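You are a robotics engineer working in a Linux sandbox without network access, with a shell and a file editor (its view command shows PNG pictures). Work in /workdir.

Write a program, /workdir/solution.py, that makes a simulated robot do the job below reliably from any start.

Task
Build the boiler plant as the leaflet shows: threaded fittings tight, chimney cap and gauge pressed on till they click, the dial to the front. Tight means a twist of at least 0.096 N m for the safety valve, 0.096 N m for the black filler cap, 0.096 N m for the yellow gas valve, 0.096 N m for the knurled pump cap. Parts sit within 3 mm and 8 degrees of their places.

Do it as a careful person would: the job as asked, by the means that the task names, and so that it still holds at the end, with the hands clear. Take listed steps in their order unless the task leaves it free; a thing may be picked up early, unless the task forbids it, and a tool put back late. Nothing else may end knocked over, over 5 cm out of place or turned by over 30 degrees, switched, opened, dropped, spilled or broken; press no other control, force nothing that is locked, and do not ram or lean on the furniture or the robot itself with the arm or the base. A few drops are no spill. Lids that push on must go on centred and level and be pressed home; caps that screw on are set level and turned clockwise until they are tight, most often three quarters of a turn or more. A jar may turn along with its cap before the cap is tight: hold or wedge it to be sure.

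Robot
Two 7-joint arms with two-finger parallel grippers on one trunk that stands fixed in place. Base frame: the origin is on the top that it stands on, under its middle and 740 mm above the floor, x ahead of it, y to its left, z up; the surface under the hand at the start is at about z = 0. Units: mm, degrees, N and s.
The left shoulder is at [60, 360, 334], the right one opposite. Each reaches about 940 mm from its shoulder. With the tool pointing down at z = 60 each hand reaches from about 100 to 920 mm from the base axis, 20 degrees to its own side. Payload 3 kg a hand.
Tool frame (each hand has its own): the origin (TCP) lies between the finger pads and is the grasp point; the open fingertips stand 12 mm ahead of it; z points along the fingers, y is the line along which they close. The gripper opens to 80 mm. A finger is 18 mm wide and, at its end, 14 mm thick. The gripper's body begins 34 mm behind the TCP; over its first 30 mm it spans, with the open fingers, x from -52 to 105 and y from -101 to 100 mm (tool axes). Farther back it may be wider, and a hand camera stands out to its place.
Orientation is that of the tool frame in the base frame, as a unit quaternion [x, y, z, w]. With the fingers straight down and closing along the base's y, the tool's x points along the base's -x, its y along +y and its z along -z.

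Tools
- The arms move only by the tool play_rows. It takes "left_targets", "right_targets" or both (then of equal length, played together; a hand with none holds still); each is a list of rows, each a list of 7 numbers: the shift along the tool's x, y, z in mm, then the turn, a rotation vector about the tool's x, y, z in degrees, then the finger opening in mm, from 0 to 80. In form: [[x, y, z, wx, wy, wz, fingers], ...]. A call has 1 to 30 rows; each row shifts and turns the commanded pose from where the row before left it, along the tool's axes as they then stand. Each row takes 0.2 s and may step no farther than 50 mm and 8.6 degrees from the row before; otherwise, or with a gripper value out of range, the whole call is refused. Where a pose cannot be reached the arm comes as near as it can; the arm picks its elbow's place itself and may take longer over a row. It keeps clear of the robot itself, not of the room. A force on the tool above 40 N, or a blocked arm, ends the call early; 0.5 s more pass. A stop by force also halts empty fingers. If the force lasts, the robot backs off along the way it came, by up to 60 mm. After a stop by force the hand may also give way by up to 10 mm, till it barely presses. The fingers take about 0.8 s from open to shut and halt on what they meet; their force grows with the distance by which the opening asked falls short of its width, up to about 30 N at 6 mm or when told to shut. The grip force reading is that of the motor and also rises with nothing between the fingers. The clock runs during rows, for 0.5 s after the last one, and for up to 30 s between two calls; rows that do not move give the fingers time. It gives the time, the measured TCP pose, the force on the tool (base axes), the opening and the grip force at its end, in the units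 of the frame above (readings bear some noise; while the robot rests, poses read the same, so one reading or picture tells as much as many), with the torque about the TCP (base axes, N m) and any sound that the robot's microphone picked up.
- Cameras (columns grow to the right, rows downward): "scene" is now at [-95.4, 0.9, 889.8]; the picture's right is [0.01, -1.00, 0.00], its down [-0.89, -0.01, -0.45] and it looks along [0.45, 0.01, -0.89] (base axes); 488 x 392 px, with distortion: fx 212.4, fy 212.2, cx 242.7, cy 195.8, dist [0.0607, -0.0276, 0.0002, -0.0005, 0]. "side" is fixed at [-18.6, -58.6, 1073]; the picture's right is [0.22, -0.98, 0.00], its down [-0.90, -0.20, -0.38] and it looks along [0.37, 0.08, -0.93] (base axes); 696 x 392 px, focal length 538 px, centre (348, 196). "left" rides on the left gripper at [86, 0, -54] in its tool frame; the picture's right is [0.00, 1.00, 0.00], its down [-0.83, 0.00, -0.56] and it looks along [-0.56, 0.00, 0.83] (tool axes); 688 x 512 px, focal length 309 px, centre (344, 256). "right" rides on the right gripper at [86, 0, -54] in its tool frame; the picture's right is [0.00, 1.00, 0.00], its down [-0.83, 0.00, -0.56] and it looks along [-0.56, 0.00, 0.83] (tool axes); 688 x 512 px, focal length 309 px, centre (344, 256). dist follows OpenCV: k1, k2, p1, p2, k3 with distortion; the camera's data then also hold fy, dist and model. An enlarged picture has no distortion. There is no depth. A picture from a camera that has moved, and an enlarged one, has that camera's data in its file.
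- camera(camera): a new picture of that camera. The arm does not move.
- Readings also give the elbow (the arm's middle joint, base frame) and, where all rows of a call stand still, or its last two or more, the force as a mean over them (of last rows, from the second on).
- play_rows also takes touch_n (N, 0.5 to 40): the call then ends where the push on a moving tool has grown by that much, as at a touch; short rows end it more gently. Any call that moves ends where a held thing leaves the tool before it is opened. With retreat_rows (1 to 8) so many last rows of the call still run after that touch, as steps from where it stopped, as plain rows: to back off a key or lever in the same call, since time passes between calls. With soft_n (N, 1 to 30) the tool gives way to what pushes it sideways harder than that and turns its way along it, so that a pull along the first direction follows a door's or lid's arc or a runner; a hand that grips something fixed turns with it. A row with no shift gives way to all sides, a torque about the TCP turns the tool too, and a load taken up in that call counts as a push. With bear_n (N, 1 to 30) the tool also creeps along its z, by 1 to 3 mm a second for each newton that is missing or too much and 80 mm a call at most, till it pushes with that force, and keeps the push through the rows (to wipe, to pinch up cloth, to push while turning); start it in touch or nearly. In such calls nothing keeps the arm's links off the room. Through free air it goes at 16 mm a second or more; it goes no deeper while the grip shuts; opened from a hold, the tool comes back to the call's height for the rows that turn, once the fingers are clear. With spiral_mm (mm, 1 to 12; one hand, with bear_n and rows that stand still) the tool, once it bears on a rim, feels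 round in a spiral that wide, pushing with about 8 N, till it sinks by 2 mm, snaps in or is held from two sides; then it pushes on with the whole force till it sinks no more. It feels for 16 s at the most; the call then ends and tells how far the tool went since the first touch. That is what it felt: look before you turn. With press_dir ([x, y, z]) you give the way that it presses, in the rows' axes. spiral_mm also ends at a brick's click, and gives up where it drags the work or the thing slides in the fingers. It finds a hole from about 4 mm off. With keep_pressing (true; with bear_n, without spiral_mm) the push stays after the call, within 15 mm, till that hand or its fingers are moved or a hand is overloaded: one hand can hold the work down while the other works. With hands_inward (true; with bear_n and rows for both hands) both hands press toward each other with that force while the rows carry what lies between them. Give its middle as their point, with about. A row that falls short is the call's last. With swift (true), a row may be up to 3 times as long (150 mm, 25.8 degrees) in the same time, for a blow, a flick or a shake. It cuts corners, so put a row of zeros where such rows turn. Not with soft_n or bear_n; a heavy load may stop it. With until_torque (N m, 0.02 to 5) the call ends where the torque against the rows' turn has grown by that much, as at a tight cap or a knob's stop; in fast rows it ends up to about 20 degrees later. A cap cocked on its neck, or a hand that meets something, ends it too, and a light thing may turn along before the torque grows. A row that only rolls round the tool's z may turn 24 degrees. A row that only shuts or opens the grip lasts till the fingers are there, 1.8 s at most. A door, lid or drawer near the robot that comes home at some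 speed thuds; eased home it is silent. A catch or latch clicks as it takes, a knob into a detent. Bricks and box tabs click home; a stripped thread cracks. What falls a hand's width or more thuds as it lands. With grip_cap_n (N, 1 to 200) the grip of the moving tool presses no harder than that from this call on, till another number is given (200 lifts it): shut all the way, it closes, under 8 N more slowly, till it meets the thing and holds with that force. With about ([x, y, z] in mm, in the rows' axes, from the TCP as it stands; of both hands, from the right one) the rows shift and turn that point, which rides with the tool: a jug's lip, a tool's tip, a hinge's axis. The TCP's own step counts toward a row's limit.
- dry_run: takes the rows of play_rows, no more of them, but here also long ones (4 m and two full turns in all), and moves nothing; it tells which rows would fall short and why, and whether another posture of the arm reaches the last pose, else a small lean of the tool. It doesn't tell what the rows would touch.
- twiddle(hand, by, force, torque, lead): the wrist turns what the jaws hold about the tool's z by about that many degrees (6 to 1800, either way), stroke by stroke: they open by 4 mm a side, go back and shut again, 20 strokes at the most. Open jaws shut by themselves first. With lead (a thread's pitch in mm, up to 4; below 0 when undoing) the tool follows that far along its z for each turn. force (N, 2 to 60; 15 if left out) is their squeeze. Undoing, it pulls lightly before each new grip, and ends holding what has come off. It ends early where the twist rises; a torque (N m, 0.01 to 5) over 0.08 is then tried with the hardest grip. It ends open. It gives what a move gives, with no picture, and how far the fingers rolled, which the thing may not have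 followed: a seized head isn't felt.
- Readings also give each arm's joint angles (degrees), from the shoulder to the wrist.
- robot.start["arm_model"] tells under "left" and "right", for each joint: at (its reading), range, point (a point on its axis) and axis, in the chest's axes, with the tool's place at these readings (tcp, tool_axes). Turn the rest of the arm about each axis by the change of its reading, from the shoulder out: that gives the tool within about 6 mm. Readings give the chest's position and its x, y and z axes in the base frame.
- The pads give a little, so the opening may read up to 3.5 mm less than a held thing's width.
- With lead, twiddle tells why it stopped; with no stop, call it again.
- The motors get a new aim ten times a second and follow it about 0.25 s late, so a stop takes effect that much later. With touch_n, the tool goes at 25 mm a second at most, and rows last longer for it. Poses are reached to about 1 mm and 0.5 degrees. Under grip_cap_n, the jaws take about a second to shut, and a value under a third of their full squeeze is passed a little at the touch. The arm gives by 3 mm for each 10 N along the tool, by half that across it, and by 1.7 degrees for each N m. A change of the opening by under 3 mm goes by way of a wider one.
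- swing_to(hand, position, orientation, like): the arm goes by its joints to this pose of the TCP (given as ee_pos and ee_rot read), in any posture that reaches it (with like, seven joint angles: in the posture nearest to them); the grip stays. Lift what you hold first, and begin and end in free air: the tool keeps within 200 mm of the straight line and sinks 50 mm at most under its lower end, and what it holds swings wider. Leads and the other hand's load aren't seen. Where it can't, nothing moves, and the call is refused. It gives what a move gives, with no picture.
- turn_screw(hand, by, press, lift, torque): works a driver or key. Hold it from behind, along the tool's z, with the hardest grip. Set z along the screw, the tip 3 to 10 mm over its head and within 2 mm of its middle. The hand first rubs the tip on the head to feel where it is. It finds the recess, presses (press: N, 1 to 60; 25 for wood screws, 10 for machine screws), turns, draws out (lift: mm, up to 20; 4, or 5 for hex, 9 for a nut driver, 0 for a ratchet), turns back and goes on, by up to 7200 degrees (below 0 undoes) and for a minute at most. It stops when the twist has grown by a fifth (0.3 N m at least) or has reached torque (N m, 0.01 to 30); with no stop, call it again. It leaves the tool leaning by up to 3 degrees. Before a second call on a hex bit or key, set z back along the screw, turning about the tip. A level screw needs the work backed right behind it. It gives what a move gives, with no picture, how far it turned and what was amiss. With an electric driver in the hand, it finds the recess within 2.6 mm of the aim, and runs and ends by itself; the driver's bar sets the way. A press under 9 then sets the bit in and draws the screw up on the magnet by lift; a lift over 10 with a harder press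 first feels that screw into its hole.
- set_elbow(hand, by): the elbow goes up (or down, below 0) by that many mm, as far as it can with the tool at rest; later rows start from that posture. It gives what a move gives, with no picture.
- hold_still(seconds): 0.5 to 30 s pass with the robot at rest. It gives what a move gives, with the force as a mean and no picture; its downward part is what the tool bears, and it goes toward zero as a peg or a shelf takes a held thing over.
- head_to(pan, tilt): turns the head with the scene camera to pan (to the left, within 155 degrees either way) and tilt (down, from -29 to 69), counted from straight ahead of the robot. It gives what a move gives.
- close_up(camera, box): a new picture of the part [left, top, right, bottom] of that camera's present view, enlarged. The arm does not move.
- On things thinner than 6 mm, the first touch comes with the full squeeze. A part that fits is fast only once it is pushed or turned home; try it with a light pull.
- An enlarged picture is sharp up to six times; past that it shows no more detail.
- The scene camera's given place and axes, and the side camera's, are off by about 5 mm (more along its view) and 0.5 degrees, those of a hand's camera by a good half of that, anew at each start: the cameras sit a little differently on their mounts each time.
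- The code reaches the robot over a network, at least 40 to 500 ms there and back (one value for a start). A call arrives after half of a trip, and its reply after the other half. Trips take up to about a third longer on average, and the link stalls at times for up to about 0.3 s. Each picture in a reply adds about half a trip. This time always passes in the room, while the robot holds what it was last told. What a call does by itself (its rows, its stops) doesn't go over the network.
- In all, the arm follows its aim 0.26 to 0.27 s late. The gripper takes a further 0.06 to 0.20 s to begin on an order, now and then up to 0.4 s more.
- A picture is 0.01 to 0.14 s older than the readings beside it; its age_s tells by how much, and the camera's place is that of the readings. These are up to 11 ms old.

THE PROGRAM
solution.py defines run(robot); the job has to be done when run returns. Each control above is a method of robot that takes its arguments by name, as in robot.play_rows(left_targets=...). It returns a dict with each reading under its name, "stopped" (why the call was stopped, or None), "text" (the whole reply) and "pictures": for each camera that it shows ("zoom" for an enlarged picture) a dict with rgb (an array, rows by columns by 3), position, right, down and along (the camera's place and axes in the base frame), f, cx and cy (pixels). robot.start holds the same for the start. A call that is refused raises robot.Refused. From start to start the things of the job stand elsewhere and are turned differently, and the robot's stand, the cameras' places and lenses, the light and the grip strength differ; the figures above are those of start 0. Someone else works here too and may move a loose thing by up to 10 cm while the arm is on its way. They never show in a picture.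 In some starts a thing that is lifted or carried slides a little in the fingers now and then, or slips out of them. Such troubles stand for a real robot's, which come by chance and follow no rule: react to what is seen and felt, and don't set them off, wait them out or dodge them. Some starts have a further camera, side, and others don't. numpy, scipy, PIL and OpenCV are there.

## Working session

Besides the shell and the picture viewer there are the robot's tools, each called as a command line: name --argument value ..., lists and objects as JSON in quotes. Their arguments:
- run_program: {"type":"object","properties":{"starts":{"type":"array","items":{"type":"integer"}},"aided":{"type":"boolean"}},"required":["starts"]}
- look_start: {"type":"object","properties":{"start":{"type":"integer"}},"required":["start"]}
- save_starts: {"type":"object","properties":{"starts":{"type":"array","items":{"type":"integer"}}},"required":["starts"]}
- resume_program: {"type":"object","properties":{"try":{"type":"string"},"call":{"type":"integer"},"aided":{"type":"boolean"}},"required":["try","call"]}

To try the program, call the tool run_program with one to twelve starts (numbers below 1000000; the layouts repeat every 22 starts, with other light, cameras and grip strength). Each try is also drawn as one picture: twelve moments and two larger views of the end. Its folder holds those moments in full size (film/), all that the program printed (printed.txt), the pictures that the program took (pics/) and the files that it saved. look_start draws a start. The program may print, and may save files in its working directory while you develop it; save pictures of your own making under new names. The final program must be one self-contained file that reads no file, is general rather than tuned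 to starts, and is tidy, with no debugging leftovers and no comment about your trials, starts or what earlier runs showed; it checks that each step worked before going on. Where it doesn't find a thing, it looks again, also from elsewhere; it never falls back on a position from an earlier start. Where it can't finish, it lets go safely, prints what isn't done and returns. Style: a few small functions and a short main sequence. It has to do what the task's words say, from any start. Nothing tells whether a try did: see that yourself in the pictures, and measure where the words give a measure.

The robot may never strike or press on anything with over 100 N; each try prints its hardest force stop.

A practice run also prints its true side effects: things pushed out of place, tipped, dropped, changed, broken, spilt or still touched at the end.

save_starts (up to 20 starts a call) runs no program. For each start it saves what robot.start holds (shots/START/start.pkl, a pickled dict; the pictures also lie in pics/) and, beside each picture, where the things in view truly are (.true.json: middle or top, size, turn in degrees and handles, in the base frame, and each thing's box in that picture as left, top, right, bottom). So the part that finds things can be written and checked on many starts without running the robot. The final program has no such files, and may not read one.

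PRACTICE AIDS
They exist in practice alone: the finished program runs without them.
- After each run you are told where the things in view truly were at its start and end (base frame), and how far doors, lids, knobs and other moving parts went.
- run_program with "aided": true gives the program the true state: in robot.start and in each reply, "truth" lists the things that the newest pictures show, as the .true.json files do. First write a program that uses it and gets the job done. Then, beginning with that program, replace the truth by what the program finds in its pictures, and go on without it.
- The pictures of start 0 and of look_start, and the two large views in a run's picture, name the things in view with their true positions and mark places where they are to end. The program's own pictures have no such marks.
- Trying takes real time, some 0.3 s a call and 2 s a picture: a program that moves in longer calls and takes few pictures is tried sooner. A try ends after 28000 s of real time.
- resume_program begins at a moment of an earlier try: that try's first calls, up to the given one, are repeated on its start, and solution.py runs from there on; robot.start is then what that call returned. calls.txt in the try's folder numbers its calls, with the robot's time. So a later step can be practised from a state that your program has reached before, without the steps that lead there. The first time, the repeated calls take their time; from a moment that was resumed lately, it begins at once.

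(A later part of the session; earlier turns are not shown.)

```bash
cd /workdir; ls; ls src dev runs; wc -l src/*
```

```text
dev
pics
runs
shots
solution.py
src
start0
tmp
dev:
ba.py
base.py
calib0.py
d1.py
d2.py
d3.py
d4.py
d5.py
dims.py
kit0.py
mont.py
v1.py
v2.py

runs:
002_start1
003_start0
004_start0
005_start0
006_start18
007_start0
007_start22
007_start44
008_start0
009_start0
009_start22
010_start0
011_start0
012_start0

src:
00_head.py
10_shapes.py
20_kit.py
30_edges.py
   84 src/00_head.py
  133 src/10_shapes.py
  154 src/20_kit.py
   35 src/30_edges.py
  406 total
```

```bash
cd /workdir; cat src/00_head.py src/10_shapes.py
```

```text
"""Builds the boiler plant of the leaflet with two arms and their hand cameras."""
import itertools
from functools import cached_property

import cv2
import numpy as np
from scipy.optimize import least_squares
from scipy.spatial import cKDTree
from scipy.spatial.transform import Rotation

cv2.setNumThreads(1)


# ---------------------------------------------------------------- poses (4 x 4 matrices, mm, degrees)

UP = np.array([0.0, 0.0, 1.0])


def unit(v):
    return v / (np.linalg.norm(v, axis=-1, keepdims=True) + 1e-12)


def frame(at=(0, 0, 0), rot=np.eye(3)):
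    """The pose, or stack of poses, with this origin and rotation."""
    at, rot = np.asarray(at, float), np.asarray(rot, float)
    T = np.zeros(np.broadcast_shapes(at.shape[:-1], rot.shape[:-2]) + (4, 4))
    T[..., :3, :3], T[..., :3, 3], T[..., 3, 3] = rot, at, 1
    return T


def shift(x=0.0, y=0.0, z=0.0):
    return frame((x, y, z))


def spin(vector):
    """The pose, or stack of poses, turned by a rotation vector."""
    return frame(rot=Rotation.from_rotvec(vector, degrees=True).as_matrix())


def turn(axis, angle):
    return spin(np.multiply.outer(np.asarray(angle, float), np.eye(3)["xyz".index(axis)]))


def inv(T):
    back = np.swapaxes(T[..., :3, :3], -1, -2)
    return frame(-(back @ T[..., :3, 3:])[..., 0], back)


def carry(T, points):
    """Points given in the frame (or stack of frames) T, in the frame that T is given in."""
    return np.asarray(points, float) @ np.swapaxes(T[..., :3, :3], -1, -2) + T[..., None, :3, 3]


def rotvec(T):
    return Rotation.from_matrix(T[..., :3, :3]).as_rotvec(degrees=True)


def angle(u, v):
    return np.degrees(np.arccos(np.clip((unit(u) * unit(v)).sum(-1), -1, 1)))


def nudge(T, step, about):
    """T shifted by step[:3] and turned by the rotation vector step[3:] about a point."""
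    step = np.asarray(step, float)
    return frame(about + step[..., :3]) @ spin(step[..., 3:]) @ frame(-np.asarray(about)) @ T

def blend(A, B, share):
    """The poses these shares of the way from A to B."""
    share = np.asarray(share, float)[..., None]
    turned = A[..., :3, :3] @ spin(share * rotvec(inv(A) @ B))[..., :3, :3]
    return frame(A[..., :3, 3] + share * (B - A)[..., :3, 3], turned)


def apart(A, B):
    """The distance and the angle between two poses."""
    return np.linalg.norm((A - B)[..., :3, 3], axis=-1), np.linalg.norm(rotvec(inv(A) @ B), axis=-1)


def repeated(counts):
    """Each index as often as its count says, and the number of each repeat."""
    index = np.repeat(np.arange(len(counts)), counts)
    return index, np.arange(len(index)) - (np.cumsum(counts) - counts)[index]


# ---------------------------------------------------------------- shapes

MATERIALS = "green wood brass copper lagging black steel red blue yellow white paper".split()
GREEN, WOOD, BRASS, COPPER, LAGGING, BLACK, STEEL, RED, BLUE, YELLOW, WHITE, PAPER = range(len(MATERIALS))
HERE = np.eye(4)


def lathe(material, profile, pose=HERE, sides=24):
    """A turned body; the profile lists radius, height, radius, height ... from the bottom up, outside first."""
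    r, z = np.reshape(profile, (-1, 2, 1)).astype(float).transpose(1, 0, 2)
    a = (np.arange(sides) + 0.5) * 2 * np.pi / sides
    r = r * (1 / np.cos(np.pi / sides) if sides <= 6 else 1 + 3.3 / sides ** 2)
    return material, carry(pose, np.stack([r * np.cos(a), r * np.sin(a), z + 0 * a], -1))


def rod(material, radius, low, high, pose=HERE, sides=24, bevel=0.0):
    return lathe(material, [0, low, radius - bevel, low, radius, low + bevel, radius, high - bevel,
                            radius - bevel, high, 0, high] if bevel else
                 [0, low, radius, low, radius, high, 0, high], pose, sides)


def socket(material, radius, low, high, hole, pose=HERE):
    return lathe(material, [0, low, radius, low, radius, high, hole + 1.2, high, hole, high - 1.2,
                            hole, high - 9, 0, high - 9], pose)


def fence(material, half_x, half_y, profile, pose=HERE):
    """A profile of outward offsets and heights, swept round a rectangle."""
    out, z = np.reshape(profile, (-1, 2, 1)).astype(float).transpose(1, 0, 2)
    sx, sy = np.array([[1, -1, -1, 1], [1, 1, -1, -1]])
    return material, carry(pose, np.stack([sx * (half_x + out), sy * (half_y + out), z + 0 * sx], -1))


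def block(material, half_x, half_y, low, high, pose=HERE):
    inward = -min(half_x, half_y)
    return fence(material, half_x, half_y, [inward, low, 0, low, 0, high, inward, high], pose)


def sweep(material, radius, poses):
    """A round tube through poses whose z runs along it."""
    return material, np.concatenate([lathe(material, [radius, 0], T, 12)[1] for T in poses])


def hidden(points, eye, quads):
    """Which points lie behind one of the quads, seen from eye."""
    q, p = (quads - eye).astype("f4"), (points - eye).astype("f4")
    normal = unit(np.cross(q[:, 2] - q[:, 0], q[:, 3] - q[:, 1]))
    level = (normal * q[:, 0]).sum(1)
    q, normal, level = q[level < 0], normal[level < 0], level[level < 0]
    covered = (p - 0.8 * unit(p)) @ normal.T < level - 0.05
    for k in range(4):
        covered &= p @ np.cross(q[:, k], q[:, k - 1] - q[:, k]).T >= 0
    return covered.any(1)


def spread(count):
    """Directions spread evenly over the sphere."""
    z = 1 - (2 * np.arange(count) + 1) / count
    a = np.arange(count) * np.pi * (3 - 5 ** 0.5)
    return np.column_stack([np.sqrt(1 - z * z) * np.cos(a), np.sqrt(1 - z * z) * np.sin(a), z])


SIGHTS = spread(80)


class Shape:
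    """A rigid body made of quad grids: its faces, points along its edges and points on its skin."""

    def __init__(self, *pieces):
        quads, materials, edges = [], [], []
        for material, v in pieces:
            w = np.roll(v, -1, 1)
            q = np.stack([v[:-1], w[:-1], w[1:], v[1:]], 2)
            n = unit(np.cross(q[:, :, 2] - q[:, :, 0], q[:, :, 3] - q[:, :, 1]))
            quads.append(q.reshape(-1, 4, 3))
            materials.append(np.full(len(quads[-1]), material))
            for edge in ([v[1:-1], w[1:-1], n[:-1], n[1:]], [v[:-1], v[1:], np.roll(n, 1, 1), n]):
                edges.append(np.stack(edge, 2).reshape(-1, 4, 3))
        self.quads, self.materials, self.edges = map(np.concatenate, (quads, materials, edges))
        self.corners = np.unique(self.quads.reshape(-1, 3).round(2), axis=0)
        self.middle = (self.corners.min(0) + self.corners.max(0)) / 2
        self.radius = np.linalg.norm(self.corners - self.middle, axis=1).max()

    def on_quads(self, index, u, v):
        a, b, c, d = self.quads[index].transpose(1, 0, 2)
        u, v = u[:, None], v[:, None]
        return (a + (b - a) * u) * (1 - v) + (d + (c - d) * u) * v

    def skin(self, spacing):
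        """Points all over the faces, at most this far apart."""
        sides = np.linalg.norm(self.quads - np.roll(self.quads, -1, 1), axis=2)
        nu, nv = np.ceil(np.maximum(sides[:, :2], sides[:, 2:]).T / spacing + 1e-6).astype(int)
        index, k = repeated((nu + 1) * (nv + 1))
        points = self.on_quads(index, k % (nu + 1)[index] / nu[index], k // (nu + 1)[index] / nv[index])
        cell = np.round(points / (0.6 * spacing)) @ [1e8, 1e4, 1]
        return points[np.unique(cell, return_index=True)[1]].astype("f4")

    @cached_property
    def cloud(self):
        return self.skin(1.0 if self.radius < 100 else 1.9)

    @cached_property
    def dabs(self):
        """Coloured points on the skin, their materials, and the area that each shows toward each of SIGHTS."""
        normal = np.cross(self.quads[:, 2] - self.quads[:, 0], self.quads[:, 3] - self.quads[:, 1]) / 2
        area = np.cumsum(np.linalg.norm(normal, axis=1) * (self.materials != GREEN))
        k = np.arange(260 if self.radius < 150 else 1500) + 0.5
        index = np.searchsorted(area, k / len(k) * area[-1])
        points = self.on_quads(index, k * 0.7549 % 1, k * 0.5698 % 1)
        shown = np.maximum(SIGHTS @ unit(normal[index]).T, 0) * area[-1] / len(k)
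        for row, sight in zip(shown, SIGHTS):
            row[row > 0] *= ~hidden(points[row > 0], self.middle + 2000 * sight, self.quads)
        keep = shown.any(0)
        return points[keep].astype("f4"), self.materials[index[keep]], shown[:, keep].astype("f4")

    @cached_property
    def edge_points(self):
        """Points along the edges, the edges' directions, and the normals of the faces on either side."""
        a, b, n1, n2 = self.edges.transpose(1, 0, 2)
        length = np.linalg.norm(b - a, axis=1)
        count = np.ceil(length / (1 + self.radius / 30)).astype(int) * (length > 0.1) * (angle(n1, n2) > 1)
        index, k = repeated(count)
        return a[index] + (b - a)[index] * ((k + 0.5) / count[index])[:, None], (b - a)[index], n1[index], n2[index]

    def outline(self, eye):
        """Points on the creases and contours that face eye, the directions across them, and which are contours."""
        points, along, n1, n2 = self.edge_points
        ray = unit(points - eye)
        front1, front2 = (n1 * ray).sum(1) < 0, (n2 * ray).sum(1) < 0
        crease, contour = angle(n1, n2) > 33, front1 != front2
        across = unit(np.cross(np.where(crease[:, None], along, np.cross(ray, n1 + n2)), ray))
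        keep = contour | crease & front1
        return points[keep], across[keep], contour[keep]
```

```bash
cd /workdir; cat src/20_kit.py src/30_edges.py
```

```text
# ---------------------------------------------------------------- the kit

class Thing:
    """Something on the table. Its pose is None until it has been found."""

    def __init__(self, name, *pieces, turns=1):
        self.name, self.shape, self.pose = name, Shape(*pieces), None
        self.twins = turn("z", np.arange(turns) * 360 / turns)

    @property
    def middle(self):
        return carry(self.pose, [self.shape.middle])[0]


class Part(Thing):
    """A part of the plant.

    grips: where the pads can hold it, as (x, y, heading of the closing line, width, lowest z, highest z, half breadth).
    seat: the parts that it stands on, each with the point there that its origin comes to.
    heading: its turn on the bedplate. depth: how far it goes in or over. finish: "screw" or "click".
    """

    def __init__(self, name, *pieces, grips, seat, depth, heading=0, finish=None, holder=None, turns=24):
        super().__init__(name, *pieces, turns=turns)
        self.grips, self.seat, self.depth, self.heading, self.finish = grips, seat, depth, heading, finish
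        self.holder, self.built = holder, False

    @property
    def place(self):
        at = np.mean([carry(host.pose, [point])[0] for host, point in self.seat], axis=0)
        return frame(at, PLATE.pose[:3, :3]) @ turn("z", self.heading)


def round_grip(radius, low, high):
    return [(0, 0, 90, 2 * radius, low, high, 0)]


def stud(material, radius, high):
    return lathe(material, [0, 0, radius - 1, 0, radius, 1, radius, high, 0, high], sides=16)


def nut(across, low, high, pose=HERE):
    return rod(BRASS, across / 2, low, high, pose, 6, 0.8)


def saddle(name, x):
    return Part(name, block(BLACK, 9.85, 29.75, 0, 34), lathe(STEEL, [3, 34, 3, 44.3, 1.5, 46, 0, 46], sides=16),
                grips=[(0, 0, 0, 20, 4, 33, 12), (0, 0, 90, 60, 4, 33, 8)], seat=[(PLATE, (x, 45, 8))], depth=6, turns=2)


def pipe(name, colour, half, seat, heading, holder):
    pieces = [rod(colour, 5.95, 9.7 - half, half - 9.7, shift(z=36) @ turn("y", 90))]
    for side in (HERE, turn("z", 180)):
        leg = side @ shift(half)
        bend = [leg @ shift(-8.9, 0, 27.1) @ turn("y", -a) @ shift(8.9) for a in (0, 22.5, 45, 67.5, 90)]
        pieces += [lathe(BRASS, [0, 0, 1.75, 0, 2.85, 1, 2.85, 8], leg, 16), nut(11.4, 7.65, 16, leg),
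                   sweep(COPPER, 2.46, [leg @ shift(z=15)] + bend + [bend[-1] @ shift(z=2)])]
    grips = [(0, 0, 90, 12, 35, 37, 9), (0, 0, 0, 2 * half + 11.4, 8.5, 15.5, 2.5), (half, 0, 0, 11.4, 8.5, 15.5, 2.5)]
    return Part(name, *pieces, grips=grips, seat=seat, depth=8, heading=heading, holder=holder, turns=2)


def boiler_pieces():
    along = shift(z=28.4) @ turn("y", 90)
    pieces = [rod(LAGGING, 28.45, -81.7, 81.7, along, 36), socket(COPPER, 6.3, 0.8, 13.6, 3.5, shift(-19, -39.1)),
              rod(COPPER, 3.5, 15, 35, shift(-19, 0, 7.7) @ turn("x", 90), 12)]
    pieces += [lathe(BRASS, [28.4, x - 2.5, 28.75, x - 2.5, 28.75, x + 2.5, 28.4, x + 2.5], along, 36)
               for x in (-79.1, -46, 28, 79.1)]
    for end in (HERE, turn("z", 180)):
        pieces += [lathe(COPPER, [28, 81.7, 28, 88, 26, 90, 0, 90], end @ along, 36),
                   block(BRASS, 8, 19.85, 0, 4, end @ shift(88.2)), block(BRASS, 4.2, 14, 4, 11.4, end @ shift(88.2)),
                   lathe(BRASS, [3.35, 0, 9.5, 0, 9.5, 4.2, 3.35, 4.2, 3.35, 0], end @ shift(102))]
    for x, r in ((-68, 9), (9, 10)):
        pieces += [lathe(BRASS, [14, 52, 14, 58.9, r, 58.9], shift(x)),
                   lathe(COPPER, [r, 58.9, r, 70.1, r - 2.3, 72.4, 0, 72.4], shift(x))]
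    return pieces + [socket(COPPER, 7.8, 55, 65.7, hole, shift(x)) for x, hole in ((-28, 4.3), (45, 4.3), (76, 3.85))]


RIM = [3.67, 8, 3.67, 13.7, 1.4, 13.7, 0, 12.3, 0, 8]
POCKETS = [(-102, 45, 10.45, 30.45), (102, 45, 10.45, 30.45), (0, 45, 66.45, 17.45), (-90, -54.1, 25.45, 25.45),
           (25, -58, 52.45, 12.45)]
RINGS = [(-125, 85, 4.2), (-125, 25, 4.2), (-55, 85, 3.8), (-55, 25, 4.2), (-55, -35, 3.9), (31, -92, 5.2),
         (35, 91.5, 3.2), (35, 38.5, 3.2), (115, 87, 3.2), (115, 23, 3.2), (115, -33, 3.2), (115, -77, 3.2)]

PLATE = Thing("bedplate", block(GREEN, 139.4, 89.3, 0, 7.6), block(BRASS, 28.5, 5.2, 7.9, 8.1, shift(67.2, -14)),
              *[fence(STEEL, a, b, RIM, shift(x, y)) for x, y, a, b in POCKETS],
              lathe(STEEL, np.add(RIM, [22.4, 0] * 5), shift(113.2, -58), 48))
BOARD = Thing("plain board", block(WOOD, 164.6, 119.55, 0, 10))
RACK = Thing("board with holders", block(WOOD, 164.6, 119.55, 0, 10),
             *[lathe(WOOD, [r + 5.7, 10, r + 5.7, 18.2, r, 18.2, r, 10], shift(x, y), 16) for x, y, r in RINGS])
LEAFLET = Thing("leaflet", block(PAPER, 211, 150, -4, 0, shift(0, -75, 5.5) @ turn("x", 60) @ shift(y=150)),
                block(GREEN, 211, 78, 0, 4))

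LEFT_SADDLE, RIGHT_SADDLE = saddle("left saddle", -102), saddle("right saddle", 102)
BURNER = Part("burner", block(BRASS, 65.5, 16.8, 0, 19.7), block(WHITE, 61.1, 13.2, 19.7, 19.9),
              socket(BRASS, 6.3, 7, 47.6, 3.5, shift(-56, -46.1)),
              rod(BRASS, 3.9, 16, 41, shift(-56, 0, 11.8) @ turn("x", 90), 12),
              grips=[(-4, 0, 90, 34, 2, 19, 9)], seat=[(PLATE, (0, 45, 8))], depth=6, turns=1)
BOILER = Part("boiler", *boiler_pieces(), grips=[(0, 0, 90, 57, 28.5, 29.5, 9)],
              seat=[(LEFT_SADDLE, (0, 0, 34)), (RIGHT_SADDLE, (0, 0, 34))], depth=12, turns=1)
FILLER = Part("filler cap", stud(STEEL, 3.9, 6.9),
              lathe(BLACK, [0, 6.9, 8.6, 6.9, 9.65, 7.9, 9.65, 18.8, 8.35, 20.2, 0, 20.2]),
              grips=round_grip(9.65, 8, 18.8), seat=[(BOILER, (45, 0, 58.8))], depth=7, finish="screw",
              holder=shift(-125, 25, 11.3))
SAFETY = Part("safety valve", stud(BRASS, 4, 6.7), nut(16, 6.7, 17.2), rod(STEEL, 1.25, 37, 43, sides=12),
              lathe(BRASS, [6, 17.2, 6, 33.2, 6.9, 33.2, 6.9, 37.1, 0, 37.1]),
              grips=round_grip(6.9, 27, 37), seat=[(BOILER, (-28, 0, 59))], depth=7, finish="screw",
              holder=shift(-125, 85, 11.5))
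DIAL = shift(z=41.2) @ turn("x", 90)
GAUGE = Part("gauge", stud(BRASS, 3.5, 8), nut(14.4, 8, 16.3), lathe(BRASS, [4, 16.3, 4, 25.5], sides=16),
             lathe(BRASS, [0, -7, 15, -7, 16.4, -5.6, 16.4, 4, 16.9, 4, 16.9, 6.4, 15, 6.4], DIAL, 32),
             lathe(WHITE, [15, 6.4, 0, 6.4], DIAL, 32),
             grips=[(0, 0, 90, 13.4, 32, 52, 8), (0, 0, 0, 33.4, 39, 43.5, 6)], seat=[(BOILER, (76, 0, 57.7))],
             depth=8, finish="click", holder=shift(-55, 85, 10.2), turns=1)
CHIMNEY = Part("chimney", lathe(BLACK, [9.3, 0, 11.9, 0, 11.9, 52.1, 10.5, 52.1, 10.5, 59, 9.5, 60, 8.5, 60, 9.3, 0]),
               grips=round_grip(11.9, 26, 52), seat=[(BOILER, (-68, 0, 58.9))], depth=13.5)
DOME = Part("dome", lathe(BRASS, [0, 14, 10.4, 14, 10.4, 0, 15, 0] + [
    v for a in np.radians(range(0, 91, 15)) for v in (15 * np.cos(a), 18.3 + 11.8 * np.sin(a))]),
    grips=round_grip(15, 1, 19), seat=[(BOILER, (9, 0, 58.9))], depth=13.5)
CHIMNEY_CAP = Part("chimney cap", lathe(COPPER, [11, 0, 13.4, 0, 13.4, 9.25, 15.3, 12.2, 15.3, 13.2, 12, 14.15,
                                                 11, 14.15, 11, 0]),
                   grips=round_grip(15.3, 9, 14), seat=[(CHIMNEY, (0, 0, 52.1))], depth=8, finish="click")
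WATER = Part("water tank", lathe(BLUE, [0, 0, 22, 0, 22, 35, 20, 37.6, 6, 40], sides=36),
             socket(BRASS, 6.3, 39, 47.6, 3.5), grips=round_grip(22, 12, 35), seat=[(PLATE, (113.2, -58, 8))], depth=6)
PUMP = Part("pump", block(COPPER, 51.8, 11.8, 0, 19), socket(COPPER, 7.2, 19, 28.7, 4, shift(-8)),
            socket(COPPER, 8.4, 19, 41.5, 5.35, shift(21)),
            *[socket(COPPER, 6.3, 19, 47.6, 3.45, shift(x)) for x in (-44, 44)],
            grips=[(0, 0, 90, 24, 2, 18.5, 9), (31.45, 0, 0, 37.7, 30, 41, 0), (-44, 0, 0, 12.6, 30, 47, 0)],
            seat=[(PLATE, (25, -58, 8))], depth=6, turns=1)
GAS = Part("gas tank", block(RED, 24.8, 24.8, 0, 6), lathe(RED, [23, 6, 23, 43.3, 20, 48.5, 7, 53], sides=36),
           socket(BRASS, 7.85, 51, 60.5, 4.3), socket(BRASS, 6.3, 29.7, 47.6, 3.5, shift(34)),
           rod(BRASS, 3.1, 22, 29, shift(z=33.2) @ turn("y", 90), 12),
           grips=[(0, 0, a, 46, 18, 43, 0) for a in range(45, 136, 15)], seat=[(PLATE, (-90, -54.1, 8))],
           depth=6, turns=1)
WING = Part("wing valve", stud(STEEL, 3.55, 7.4), rod(STEEL, 6.1, 7.4, 19, bevel=1.05), grips=round_grip(6.1, 8.5, 18),
            seat=[(PUMP, (-8, 0, 21.3))], depth=7.5, holder=shift(-55, -35, 10.8))
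PUMP_CAP = Part("pump cap", lathe(BRASS, [0, 22, 7.6, 22, 7.6, 0, 11.4, 0, 11.4, 12.3, 11.7, 12.3, 11.7, 23.5,
                                          10.5, 25.2, 0, 25.2]),
                grips=round_grip(11.7, 8, 23.5), seat=[(PUMP, (-8, 0, 19))], depth=21.5, finish="screw")
GAS_VALVE = Part("gas valve", stud(BRASS, 4, 6.6), nut(13, 6.6, 14.1), lathe(STEEL, [3.4, 14.1, 3.4, 21.1], sides=16),
                 lathe(YELLOW, [0, 21.1, 10.6, 21.1, 11.7, 22.1, 11.7, 29.4, 10.35, 30.7, 0, 30.7]),
                 grips=round_grip(11.7, 22, 29.4), seat=[(GAS, (0, 0, 53.9))], depth=7, finish="screw",
                 holder=shift(-55, 25, 11.6))
RAM = Part("pump ram", stud(STEEL, 5, 30.2), lathe(BLACK, [5, 30.2, 8, 33.2, 8, 43.3, 6.5, 46.3, 0, 46.3]),
           grips=round_grip(8, 33.2, 43.3), seat=[(PUMP, (21, 0, 19))], depth=22.5, holder=shift(31, -92, 10))
GAS_PIPE = pipe("yellow pipe", YELLOW, 26.5, [(GAS, (34, 0, 40)), (BURNER, (-56, -46.1, 40))], 90,
                shift(35, 65, 10.6) @ turn("z", 90))
FEED_PIPE = pipe("white pipe", WHITE, 32, [(PUMP, (-44, 0, 40)), (BOILER, (-19, -39.1, 6))], 90,
                 shift(115, 55, 10.6) @ turn("z", 90))
WATER_PIPE = pipe("blue pipe", BLUE, 22, [(PUMP, (44, 0, 40)), (WATER, (0, 0, 40))], 0,
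                  shift(115, -55, 10.6) @ turn("z", 90))

FURNITURE = [BOARD, RACK, LEAFLET, PLATE]
PARTS = [LEFT_SADDLE, RIGHT_SADDLE, BURNER, BOILER, FILLER, SAFETY, CHIMNEY, DOME, GAUGE, CHIMNEY_CAP, WATER, PUMP,
         GAS, WING, PUMP_CAP, GAS_VALVE, RAM, GAS_PIPE, FEED_PIPE, WATER_PIPE]

def edge_peaks(view, points, across, reach):
    """For each outline point, the offsets (mm) and strengths of the picture's four best edges along it."""
    pixel = np.linalg.norm(points.mean(0) - view.eye) / view.f
    step = max(0.8 * pixel, reach / 30)
    count = max(np.ceil(reach / step), 2)
    t = np.arange(-count - 2, count + 3) * step
    sideways = np.cross(across, unit(points - view.eye)) * max(1.5 * pixel, 0.3)
    grid = points[:, None, None] + sideways[:, None, None] * np.array([-1, 0, 1])[:, None, None] + (
        across[:, None, None] * t[:, None])
    uv = view.project(grid.reshape(len(points), -1, 3)).astype("f4")
    tone = cv2.remap(view.tone, uv, None, cv2.INTER_LINEAR, borderMode=cv2.BORDER_REPLICATE)
    tone = tone.reshape(len(points), 3, len(t), 3)
    line = tone.mean(1)
    slope = np.linalg.norm(line[:, 2:] - line[:, :-2], axis=2)
    skew = np.linalg.norm(tone[:, 2, 1:-1] - tone[:, 0, 1:-1], axis=2) * step / np.linalg.norm(sideways[0])
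    left, mid, right = slope[:, :-2], slope[:, 1:-1], slope[:, 2:]
    clear = np.maximum(mid - 1.2 * skew[:, 1:-1] - 0.02, 0)
    strength = clear / (clear + 0.12) * (mid > left) * (mid >= right)
    offset = t[2:-2] + step * np.clip(0.5 * (right - left) / (2 * mid - left - right + 1e-6), -0.5, 0.5)
    best = np.argsort(-strength, axis=1)[:, :4]
    return np.take_along_axis(offset, best, 1), np.take_along_axis(strength, best, 1)


def settle_edges(jacobian, offsets, strengths, weights, stiffness, slack, widths):
    """The parameter step that moves the outline points onto edges, trusting ever nearer ones."""
    step = np.zeros(jacobian.shape[1])
    for width in widths:
        miss = offsets - (jacobian @ step)[:, None]
        like = strengths * np.exp(-0.5 * (miss / width) ** 2)
        share = like / (like.sum(1, keepdims=True) + 0.25) * (weights / width ** 2)[:, None]
        normal = jacobian.T @ (jacobian * share.sum(1)[:, None]) + stiffness
        step = np.linalg.solve(normal, jacobian.T @ (share * offsets).sum(1) + stiffness @ slack)
    return step, like.max(1)
```

```bash
cd /workdir; cat dev/base.py dev/mont.py dev/kit0.py; cat dev/dims.py | head -120; ls shots/0 shots/0/pics; cat shots/0/pics/*scene*.true.json | head -c 2500
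```

```text
import numpy as np, cv2, time, pickle, os
from scipy.spatial.transform import Rotation as Rot
DOWN = np.diag([-1.,1,-1])
def rot(axis,deg): return Rot.from_euler(axis,deg,degrees=True).as_matrix()
def pose(r,h):
    return np.array(r[h+'_ee_pos']), Rot.from_quat(r[h+'_ee_rot']).as_matrix()
def rows_to(p0,R0,p1,R1,g,step=45):
    rv = Rot.from_matrix(R0.T@R1).as_rotvec()
    n = max(1,int(np.ceil(max(np.linalg.norm(p1-p0)/step, np.degrees(np.linalg.norm(rv))/8))))
    out=[]; R=R0
    for i in range(n):
        out.append(list(R.T@(p1-p0)/n)+list(np.degrees(rv)/n)+[g]); R=R@Rot.from_rotvec(rv/n).as_matrix()
    return [[float(x) for x in o] for o in out]
class Bot:
    def __init__(s,robot): s.robot=robot; s.r=robot.start; s.g={'left':80,'right':80}; s.shots=[]
    def go(s,h,p,R,g=None,step=45,**k):
        if g is not None: s.g[h]=g
        rows=rows_to(*pose(s.r,h),np.array(p,float),R,s.g[h],step)
        for i in range(0,len(rows),30):
            s.r=s.robot.play_rows(**{h+'_targets':rows[i:i+30]},**k)
        return s.r
    def swing(s,h,p,R,**k):
        s.r=s.robot.swing_to(hand=h,position=[float(x) for x in p],orientation=[float(x) for x in Rot.from_matrix(R).as_quat()],**k)
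        return s.r
    def shot(s,c,box=None,tag=''):
        r=s.robot.camera(camera=c) if box is None else s.robot.close_up(camera=c,box=[int(b) for b in box])
        p=r['pictures'][c if box is None else 'zoom']
        s.shots.append(dict(p,cam=c,tag=tag,state={k:v for k,v in s.r.items() if k not in('pictures','text')},truth=r.get('truth')))
        return p
    def save(s): pickle.dump(s.shots,open('shots.pkl','wb'))
CAMP=np.array([86,0,-54.])
def view_pose(target,az,el,dist):
    """tool pose whose camera looks at target, heading az, looking down by el"""
    R=rot('z',az)@rot('y',el-56)@DOWN
    d=np.array([np.cos(np.radians(el))*np.cos(np.radians(az)),np.cos(np.radians(el))*np.sin(np.radians(az)),-np.sin(np.radians(el))])
    return np.array(target)-d*dist-R@CAMP,R
def proj(p,P):
    d=np.array(P,float)-p['position']; z=d@p['along']
    return np.stack([p['cx']+p['f']*(d@p['right'])/z,p['cy']+p['f']*(d@p['down'])/z],-1),z
def zoom_at(b,h,p,P,rad,tag):
    (u,v),z=proj(p,P)
    if z<50: return
    s=max(43,rad*p['f']/z*1.1)
    if not(s*.5<u<688-s*.5 and s*.5<v<480-s*.5): return
    w=s*688/512
    u=np.clip(u,w,688-w) if w<344 else 344; v=np.clip(v,s,512-s) if s<256 else 256
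    b.shot(h,[max(0,u-w),max(0,v-s),min(688,u+w),min(512,v+s)],tag)
import numpy as np,cv2
def mont(l,cols,path,size=None):
    l=[cv2.resize(i,size,interpolation=cv2.INTER_AREA) if size else i for i in l]
    H=max(i.shape[0] for i in l);W=max(i.shape[1] for i in l)
    l=[np.pad(i,((0,H-i.shape[0]),(0,W-i.shape[1]),(0,0))) for i in l]
    while len(l)%cols: l.append(np.zeros_like(l[0]))
    cv2.imwrite(path,np.vstack([np.hstack(l[i:i+cols]) for i in range(0,len(l),cols)])[:,:,::-1])
def label(im,t):
    im=np.ascontiguousarray(im); cv2.putText(im,str(t),(4,16),0,.55,(255,255,0),2); return im
import numpy as np,pickle,cv2,sys
sys.path.insert(0,'/workdir/dev')
from mont import *
np.set_printoptions(suppress=True,linewidth=170,precision=2)
exec(open('/workdir/src/00_head.py').read()); exec(open('/workdir/src/10_shapes.py').read())
from calib0 import Rof,apply
X0=np.array([[-.03,2.78,-5.6,.07,-.05,.07],[-.82,1.26,-1.59,.02,.31,-.22]])
def load(path,x=X0):
    S=pickle.load(open(path,'rb'))
    for s in S:
        if s['cam'] in('left','right'): apply(s,x)
    return S
def pix(s,P):
    d=(P-s['P'])@s['R']; return d[...,:2]/d[...,2:]*s['f']+[s['cx']-.5,s['cy']-.5]
def rect(s,T,xr,yr,px=400,grid=5,gain=1.4):
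    """picture rectified on plane z=0 of T"""
    sc=max(xr[1]-xr[0],yr[1]-yr[0])/px
    u,v=np.meshgrid(np.arange(xr[0],xr[1],sc),np.arange(yr[1],yr[0],-sc))
    q=pix(s,carry(T,np.stack([u,v,0*u],-1))).astype('f4')
    im=cv2.convertScaleAbs(cv2.remap(s['rgb'],q[...,0],q[...,1],cv2.INTER_CUBIC),alpha=gain)
    o=im.copy()
    for x in range(int(np.ceil(xr[0]/grid))*grid,int(xr[1])+1,grid):
        c=round((x-xr[0])/sc); cv2.line(o,(c,0),(c,2000),(0,255,255),1)
    for y in range(int(np.ceil(yr[0]/grid))*grid,int(yr[1])+1,grid):
        c=round((yr[1]-y)/sc); cv2.line(o,(0,c),(2000,c),(0,255,255),1)
    im=cv2.addWeighted(im,.72,o,.28,0)
    for x in range(int(np.ceil(xr[0]/grid/2))*grid*2,int(xr[1])+1,grid*2): cv2.putText(im,str(x),(round((x-xr[0])/sc)-8,im.shape[0]-3),0,.38,(255,255,0),1)
    for y in range(int(np.ceil(yr[0]/grid/2))*grid*2,int(yr[1])+1,grid*2): cv2.putText(im,str(y),(0,round((yr[1]-y)/sc)+4),0,.38,(255,255,0),1)
    return im
def facing(s,p):
    d=unit((np.array(p)-s['P'])*[1,1,0]); return frame(p,np.c_[np.cross(d,UP),UP,-d])
S=load('/workdir/runs/008_start0/shots.pkl')+load('/workdir/runs/011_start0/shots.pkl')
exec(open('/workdir/dev/kit0.py').read()); exec(open('/workdir/src/30_edges.py').read())
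class DV:
    def __init__(v,s):
        v.s=s; v.eye=s['P'].copy(); v.R=s['R']; v.f=s['f']; v.c=np.array([s['cx']-.5,s['cy']-.5])
        v.tone=cv2.GaussianBlur(np.log(s['rgb'].astype('f4')+25),(0,0),.7)
    def project(v,P): d=(P-v.eye)@v.R; return d[...,:2]/d[...,2:]*v.f+v.c
    def free(v,P):
        d=(P-v.eye)@v.R; u=d[:,:2]/d[:,2:]*309+[344,256]; q=v.project(P)
        return (q>4).all(1)&(q<[684,508]).all(1)&~((u[:,1]>325)&(abs(u[:,0]-344)>105))&(u[:,1]<470)
def fitdims(name,fn,T,ids,free=(1,1,.01,.01,.01,1),reach=(3,2,1.2,.8),show=3,sd=1.,px=330,xy=None):
    vals={}
    def V0(n,x=None):
        if x is not None: vals[n]=float(x)
        return vals[n]
    fn(V0); names=list(vals); x0=np.array([vals[n] for n in names]); x=x0.copy()
    mk=lambda x: Shape(*fn(lambda n,_=None: x[names.index(n)]))
    views=[DV(S[i]) for i in ids]; K=len(names); eyes=[v.eye.copy() for v in views]
    keys=sorted({tuple(e.round(0)) for e in eyes}); grp=[keys.index(tuple(e.round(0))) for e in eyes]; G=len(keys); off=np.zeros((G,3)); acc=np.zeros(6)
    for it,rc in enumerate(reach):
        sh=mk(x); idx,al=sh.edge_cuts
        def pts(s): e=s.edges[idx]; return e[:,:3]+(e[:,3:6]-e[:,:3])*al[:,None]
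        D=np.stack([(pts(mk(x+np.eye(K)[k]*.01))-pts(sh))/.01 for k in range(K)],2) if K else np.zeros((len(idx),3,0))
        J=[];O=[];W=[];WT=[];keep=[]; c=carry(T,[sh.middle])[0]
        for v,g in zip(views,grp):
            e=carry(inv(T),[v.eye])[0]; k,p,a,ct=sh.outline(e); P=carry(T,p)
            ok=~hidden(p,e,sh.quads)&v.free(P); k,P,a,ct=k[ok],P[ok],a[ok],ct[ok]; keep.append(P); A=a@T[:3,:3].T
            if not len(k): continue
            o,w=edge_peaks(v,P,A,rc); jo=np.zeros((len(k),3*G)); jo[:,3*g:3*g+3]=-A
            J.append(np.c_[A,np.radians(np.cross(P-c,A)),np.einsum('ni,nik->nk',a,D[k]),jo]); O.append(o); W.append(w); WT.append(np.where(ct,1,.6)*.1)
        J,O,W,WT=map(np.concatenate,(J,O,W,WT))
        st=np.diag(1/np.r_[np.array(free)*5,np.full(K,sd if it or len(reach)==1 else .1),np.full(3*G,.2)]**2)
        step,like=settle_edges(J,O,W,WT,st,np.r_[-acc,x0-x,-off.ravel()],np.geomspace(rc/2,rc/6,12))
        T=nudge(T,step[:6],c); acc+=step[:6]; x+=step[6:6+K]; off+=step[6+K:].reshape(-1,3)
        for v,g,e in zip(views,grp,eyes): v.eye=e+off[g]
    print(name,'support %.2f'%like.mean(),T[:3,3],'yaw %.1f tilt %.1f'%(np.degrees(np.arctan2(T[1,0],T[0,0])),angle(T[:3,2],UP)),'off %.2f'%abs(off).max(),' '.join('%s=%.2f'%(n,v) for n,v in zip(names,x)))
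    sh=mk(x); out=[]
    for v,i in list(zip(views,ids))[:show]:
        e=carry(inv(T),[v.eye])[0]; k,p,a,ct=sh.outline(e); q=v.project(carry(T,p[~hidden(p,e,sh.quads)]))
        lo=np.clip(q.min(0),0,[688,512]); hi=np.clip(q.max(0),0,[688,512]); m=(lo+hi)/2; z=px/((hi-lo).max()*1.08+4)
        M=np.array([[-z,0,px/2+z*m[0]],[0,-z,px/2+z*m[1]]]); im=cv2.convertScaleAbs(cv2.warpAffine(v.s['rgb'],M,(px,px),flags=cv2.INTER_CUBIC),alpha=1.35)
        for u in q@M[:,:2].T+M[:,2]: cv2.circle(im,tuple(int(round(t*8)) for t in u),6,(0,255,255),-1,16,3)
        out.append(label(im,i))
    return out,T
def tags(*n): return [i for i,s in enumerate(S) if s['tag'] in n]
def at(x,y,z,yaw=0): return shift(x,y,z)@turn('z',yaw)
def nut(m,r,lo,hi,pose=np.eye(4),c=.8): return lathe(m,[0,lo,r-c,lo,r,lo+c,r,hi-c,r-c,hi,0,hi],pose,6)
def socket(m,r,lo,hi,hole,depth,pose=np.eye(4),c=1.): return lathe(m,[0,lo,r,lo,r,hi,hole+c,hi,hole,hi-c,hole,hi-depth,0,hi-depth],pose)
shots/0:
pics
start.pkl

shots/0/pics:
000_left.json
000_left.png
000_left.true.json
000_right.json
000_right.png
000_right.true.json
000_scene.json
000_scene.png
000_scene.true.json
000_side.json
000_side.png
000_side.true.json
{"time_s": 0.0, "things": [{"name": "boiler bedplate", "centre": [380.0, 0.0, 7.0], "size": [280.0, 180.0, 14.0], "yaw": -90.0, "tilt": 0, "foot_top_z": [0.0, 14.0], "box": [214, 173, 275, 208]}, {"name": "ceramic burner", "centre": [328.0, 331.0, 34.0], "size": [132.0, 70.0, 48.0], "yaw": -78.0, "tilt": 0, "foot_top_z": [10.0, 58.0], "box": [155, 188, 187, 207]}, {"name": "boiler saddle", "centre": [209.0, 385.0, 33.0], "size": [20.0, 60.0, 46.0], "yaw": -59.0, "tilt": 0, "foot_top_z": [10.0, 56.0], "box": [148, 214, 161, 229]}, {"name": "boiler saddle", "centre": [161.0, 154.0, 23.0], "size": [20.0, 60.0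, 46.0], "yaw": 131.0, "tilt": 0, "foot_top_z": [0.0, 46.0], "box": [201, 226, 214, 241]}, {"name": "copper boiler", "centre": [479.0, 322.0, 47.0], "size": [223.0, 74.0, 73.0], "yaw": -78.0, "tilt": 0, "foot_top_z": [10.0, 83.0], "box": [156, 157, 202, 178]}, {"name": "steam dome", "centre": [154.0, -150.0, 15.0], "size": [30.0, 30.0, 30.0], "yaw": 99.0, "tilt": 0, "foot_top_z": [0.0, 30.0], "box": [275, 232, 283, 241]}, {"name": "black chimney", "centre": [270.0, 191.0, 40.0], "size": [24.0, 24.0, 60.0], "yaw": -78.0, "tilt": 0, "foot_top_z": [10.0, 70.0], "box": [197, 203, 204, 213]}, {"name": "red gas tank", "centre": [355.0, 454.0, 31.0], "size": [66.0, 50.0, 61.0], "yaw": -19.0, "tilt": 0, "foot_top_z": [0.0, 61.0], "box": [137, 183, 154, 202]}, {"name": "blue water tank", "centre": [167.0, 248.0, 24.0], "size": [44.0, 44.0, 48.0], "yaw": -126.0, "tilt": 0, "foot_top_z": [0.0, 48.0], "box": [180, 226, 192, 238]}, {"name": "hand pump", "centre": [405.0, 352.0, 34.0], "size": [104.0, 24.0, 48.0], "yaw": -78.0, "tilt": 0, "foot_top_z": [10.0, 58.0], "box": [157, 176, 182, 188]}, {"name": "wing valve", "centre": [177.0, -283.0, 10.0], "size": [12.0, 12.0, 19.0], "yaw": -138.0, "tilt": 0, "foot_top_z": [0.0, 19.0]}, {"name": "pump ram", "centre": [387.0, -352.0, 34.0], "size": [16.0, 16.0, 47.0], "yaw": -9.0, "tilt": 0, "foot_top_z": [10.0, 57.0], "box": [318, 183, 324, 189]}, {"name": "yellow gas pipe", "centre": [351.0, 123.0, 15.0], "size": [64.0, 13.0, 42.0], "yaw": 99.0, "tilt": 70, "foot_top_z": [-4.0, 33.0], "box": [211, 189, 225, 198]}, {"name": "white feed pipe", "centre": [501.0, -32.0, 21.0], "size": [76.0, 13.0, 42.0], "yaw": -104.0, "tilt": 0, "foot_top_z": [0.0, 42.0], "box": [244, 163, 259, 171]}, {"name": "blue water pipe", "centre": [486.0, -315.0, 20.0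], "size": [55.0, 13.0, 42.0], "yaw": 166.0, "tilt": 72, "foot_top_z": [8.0, 33.0], "b
```

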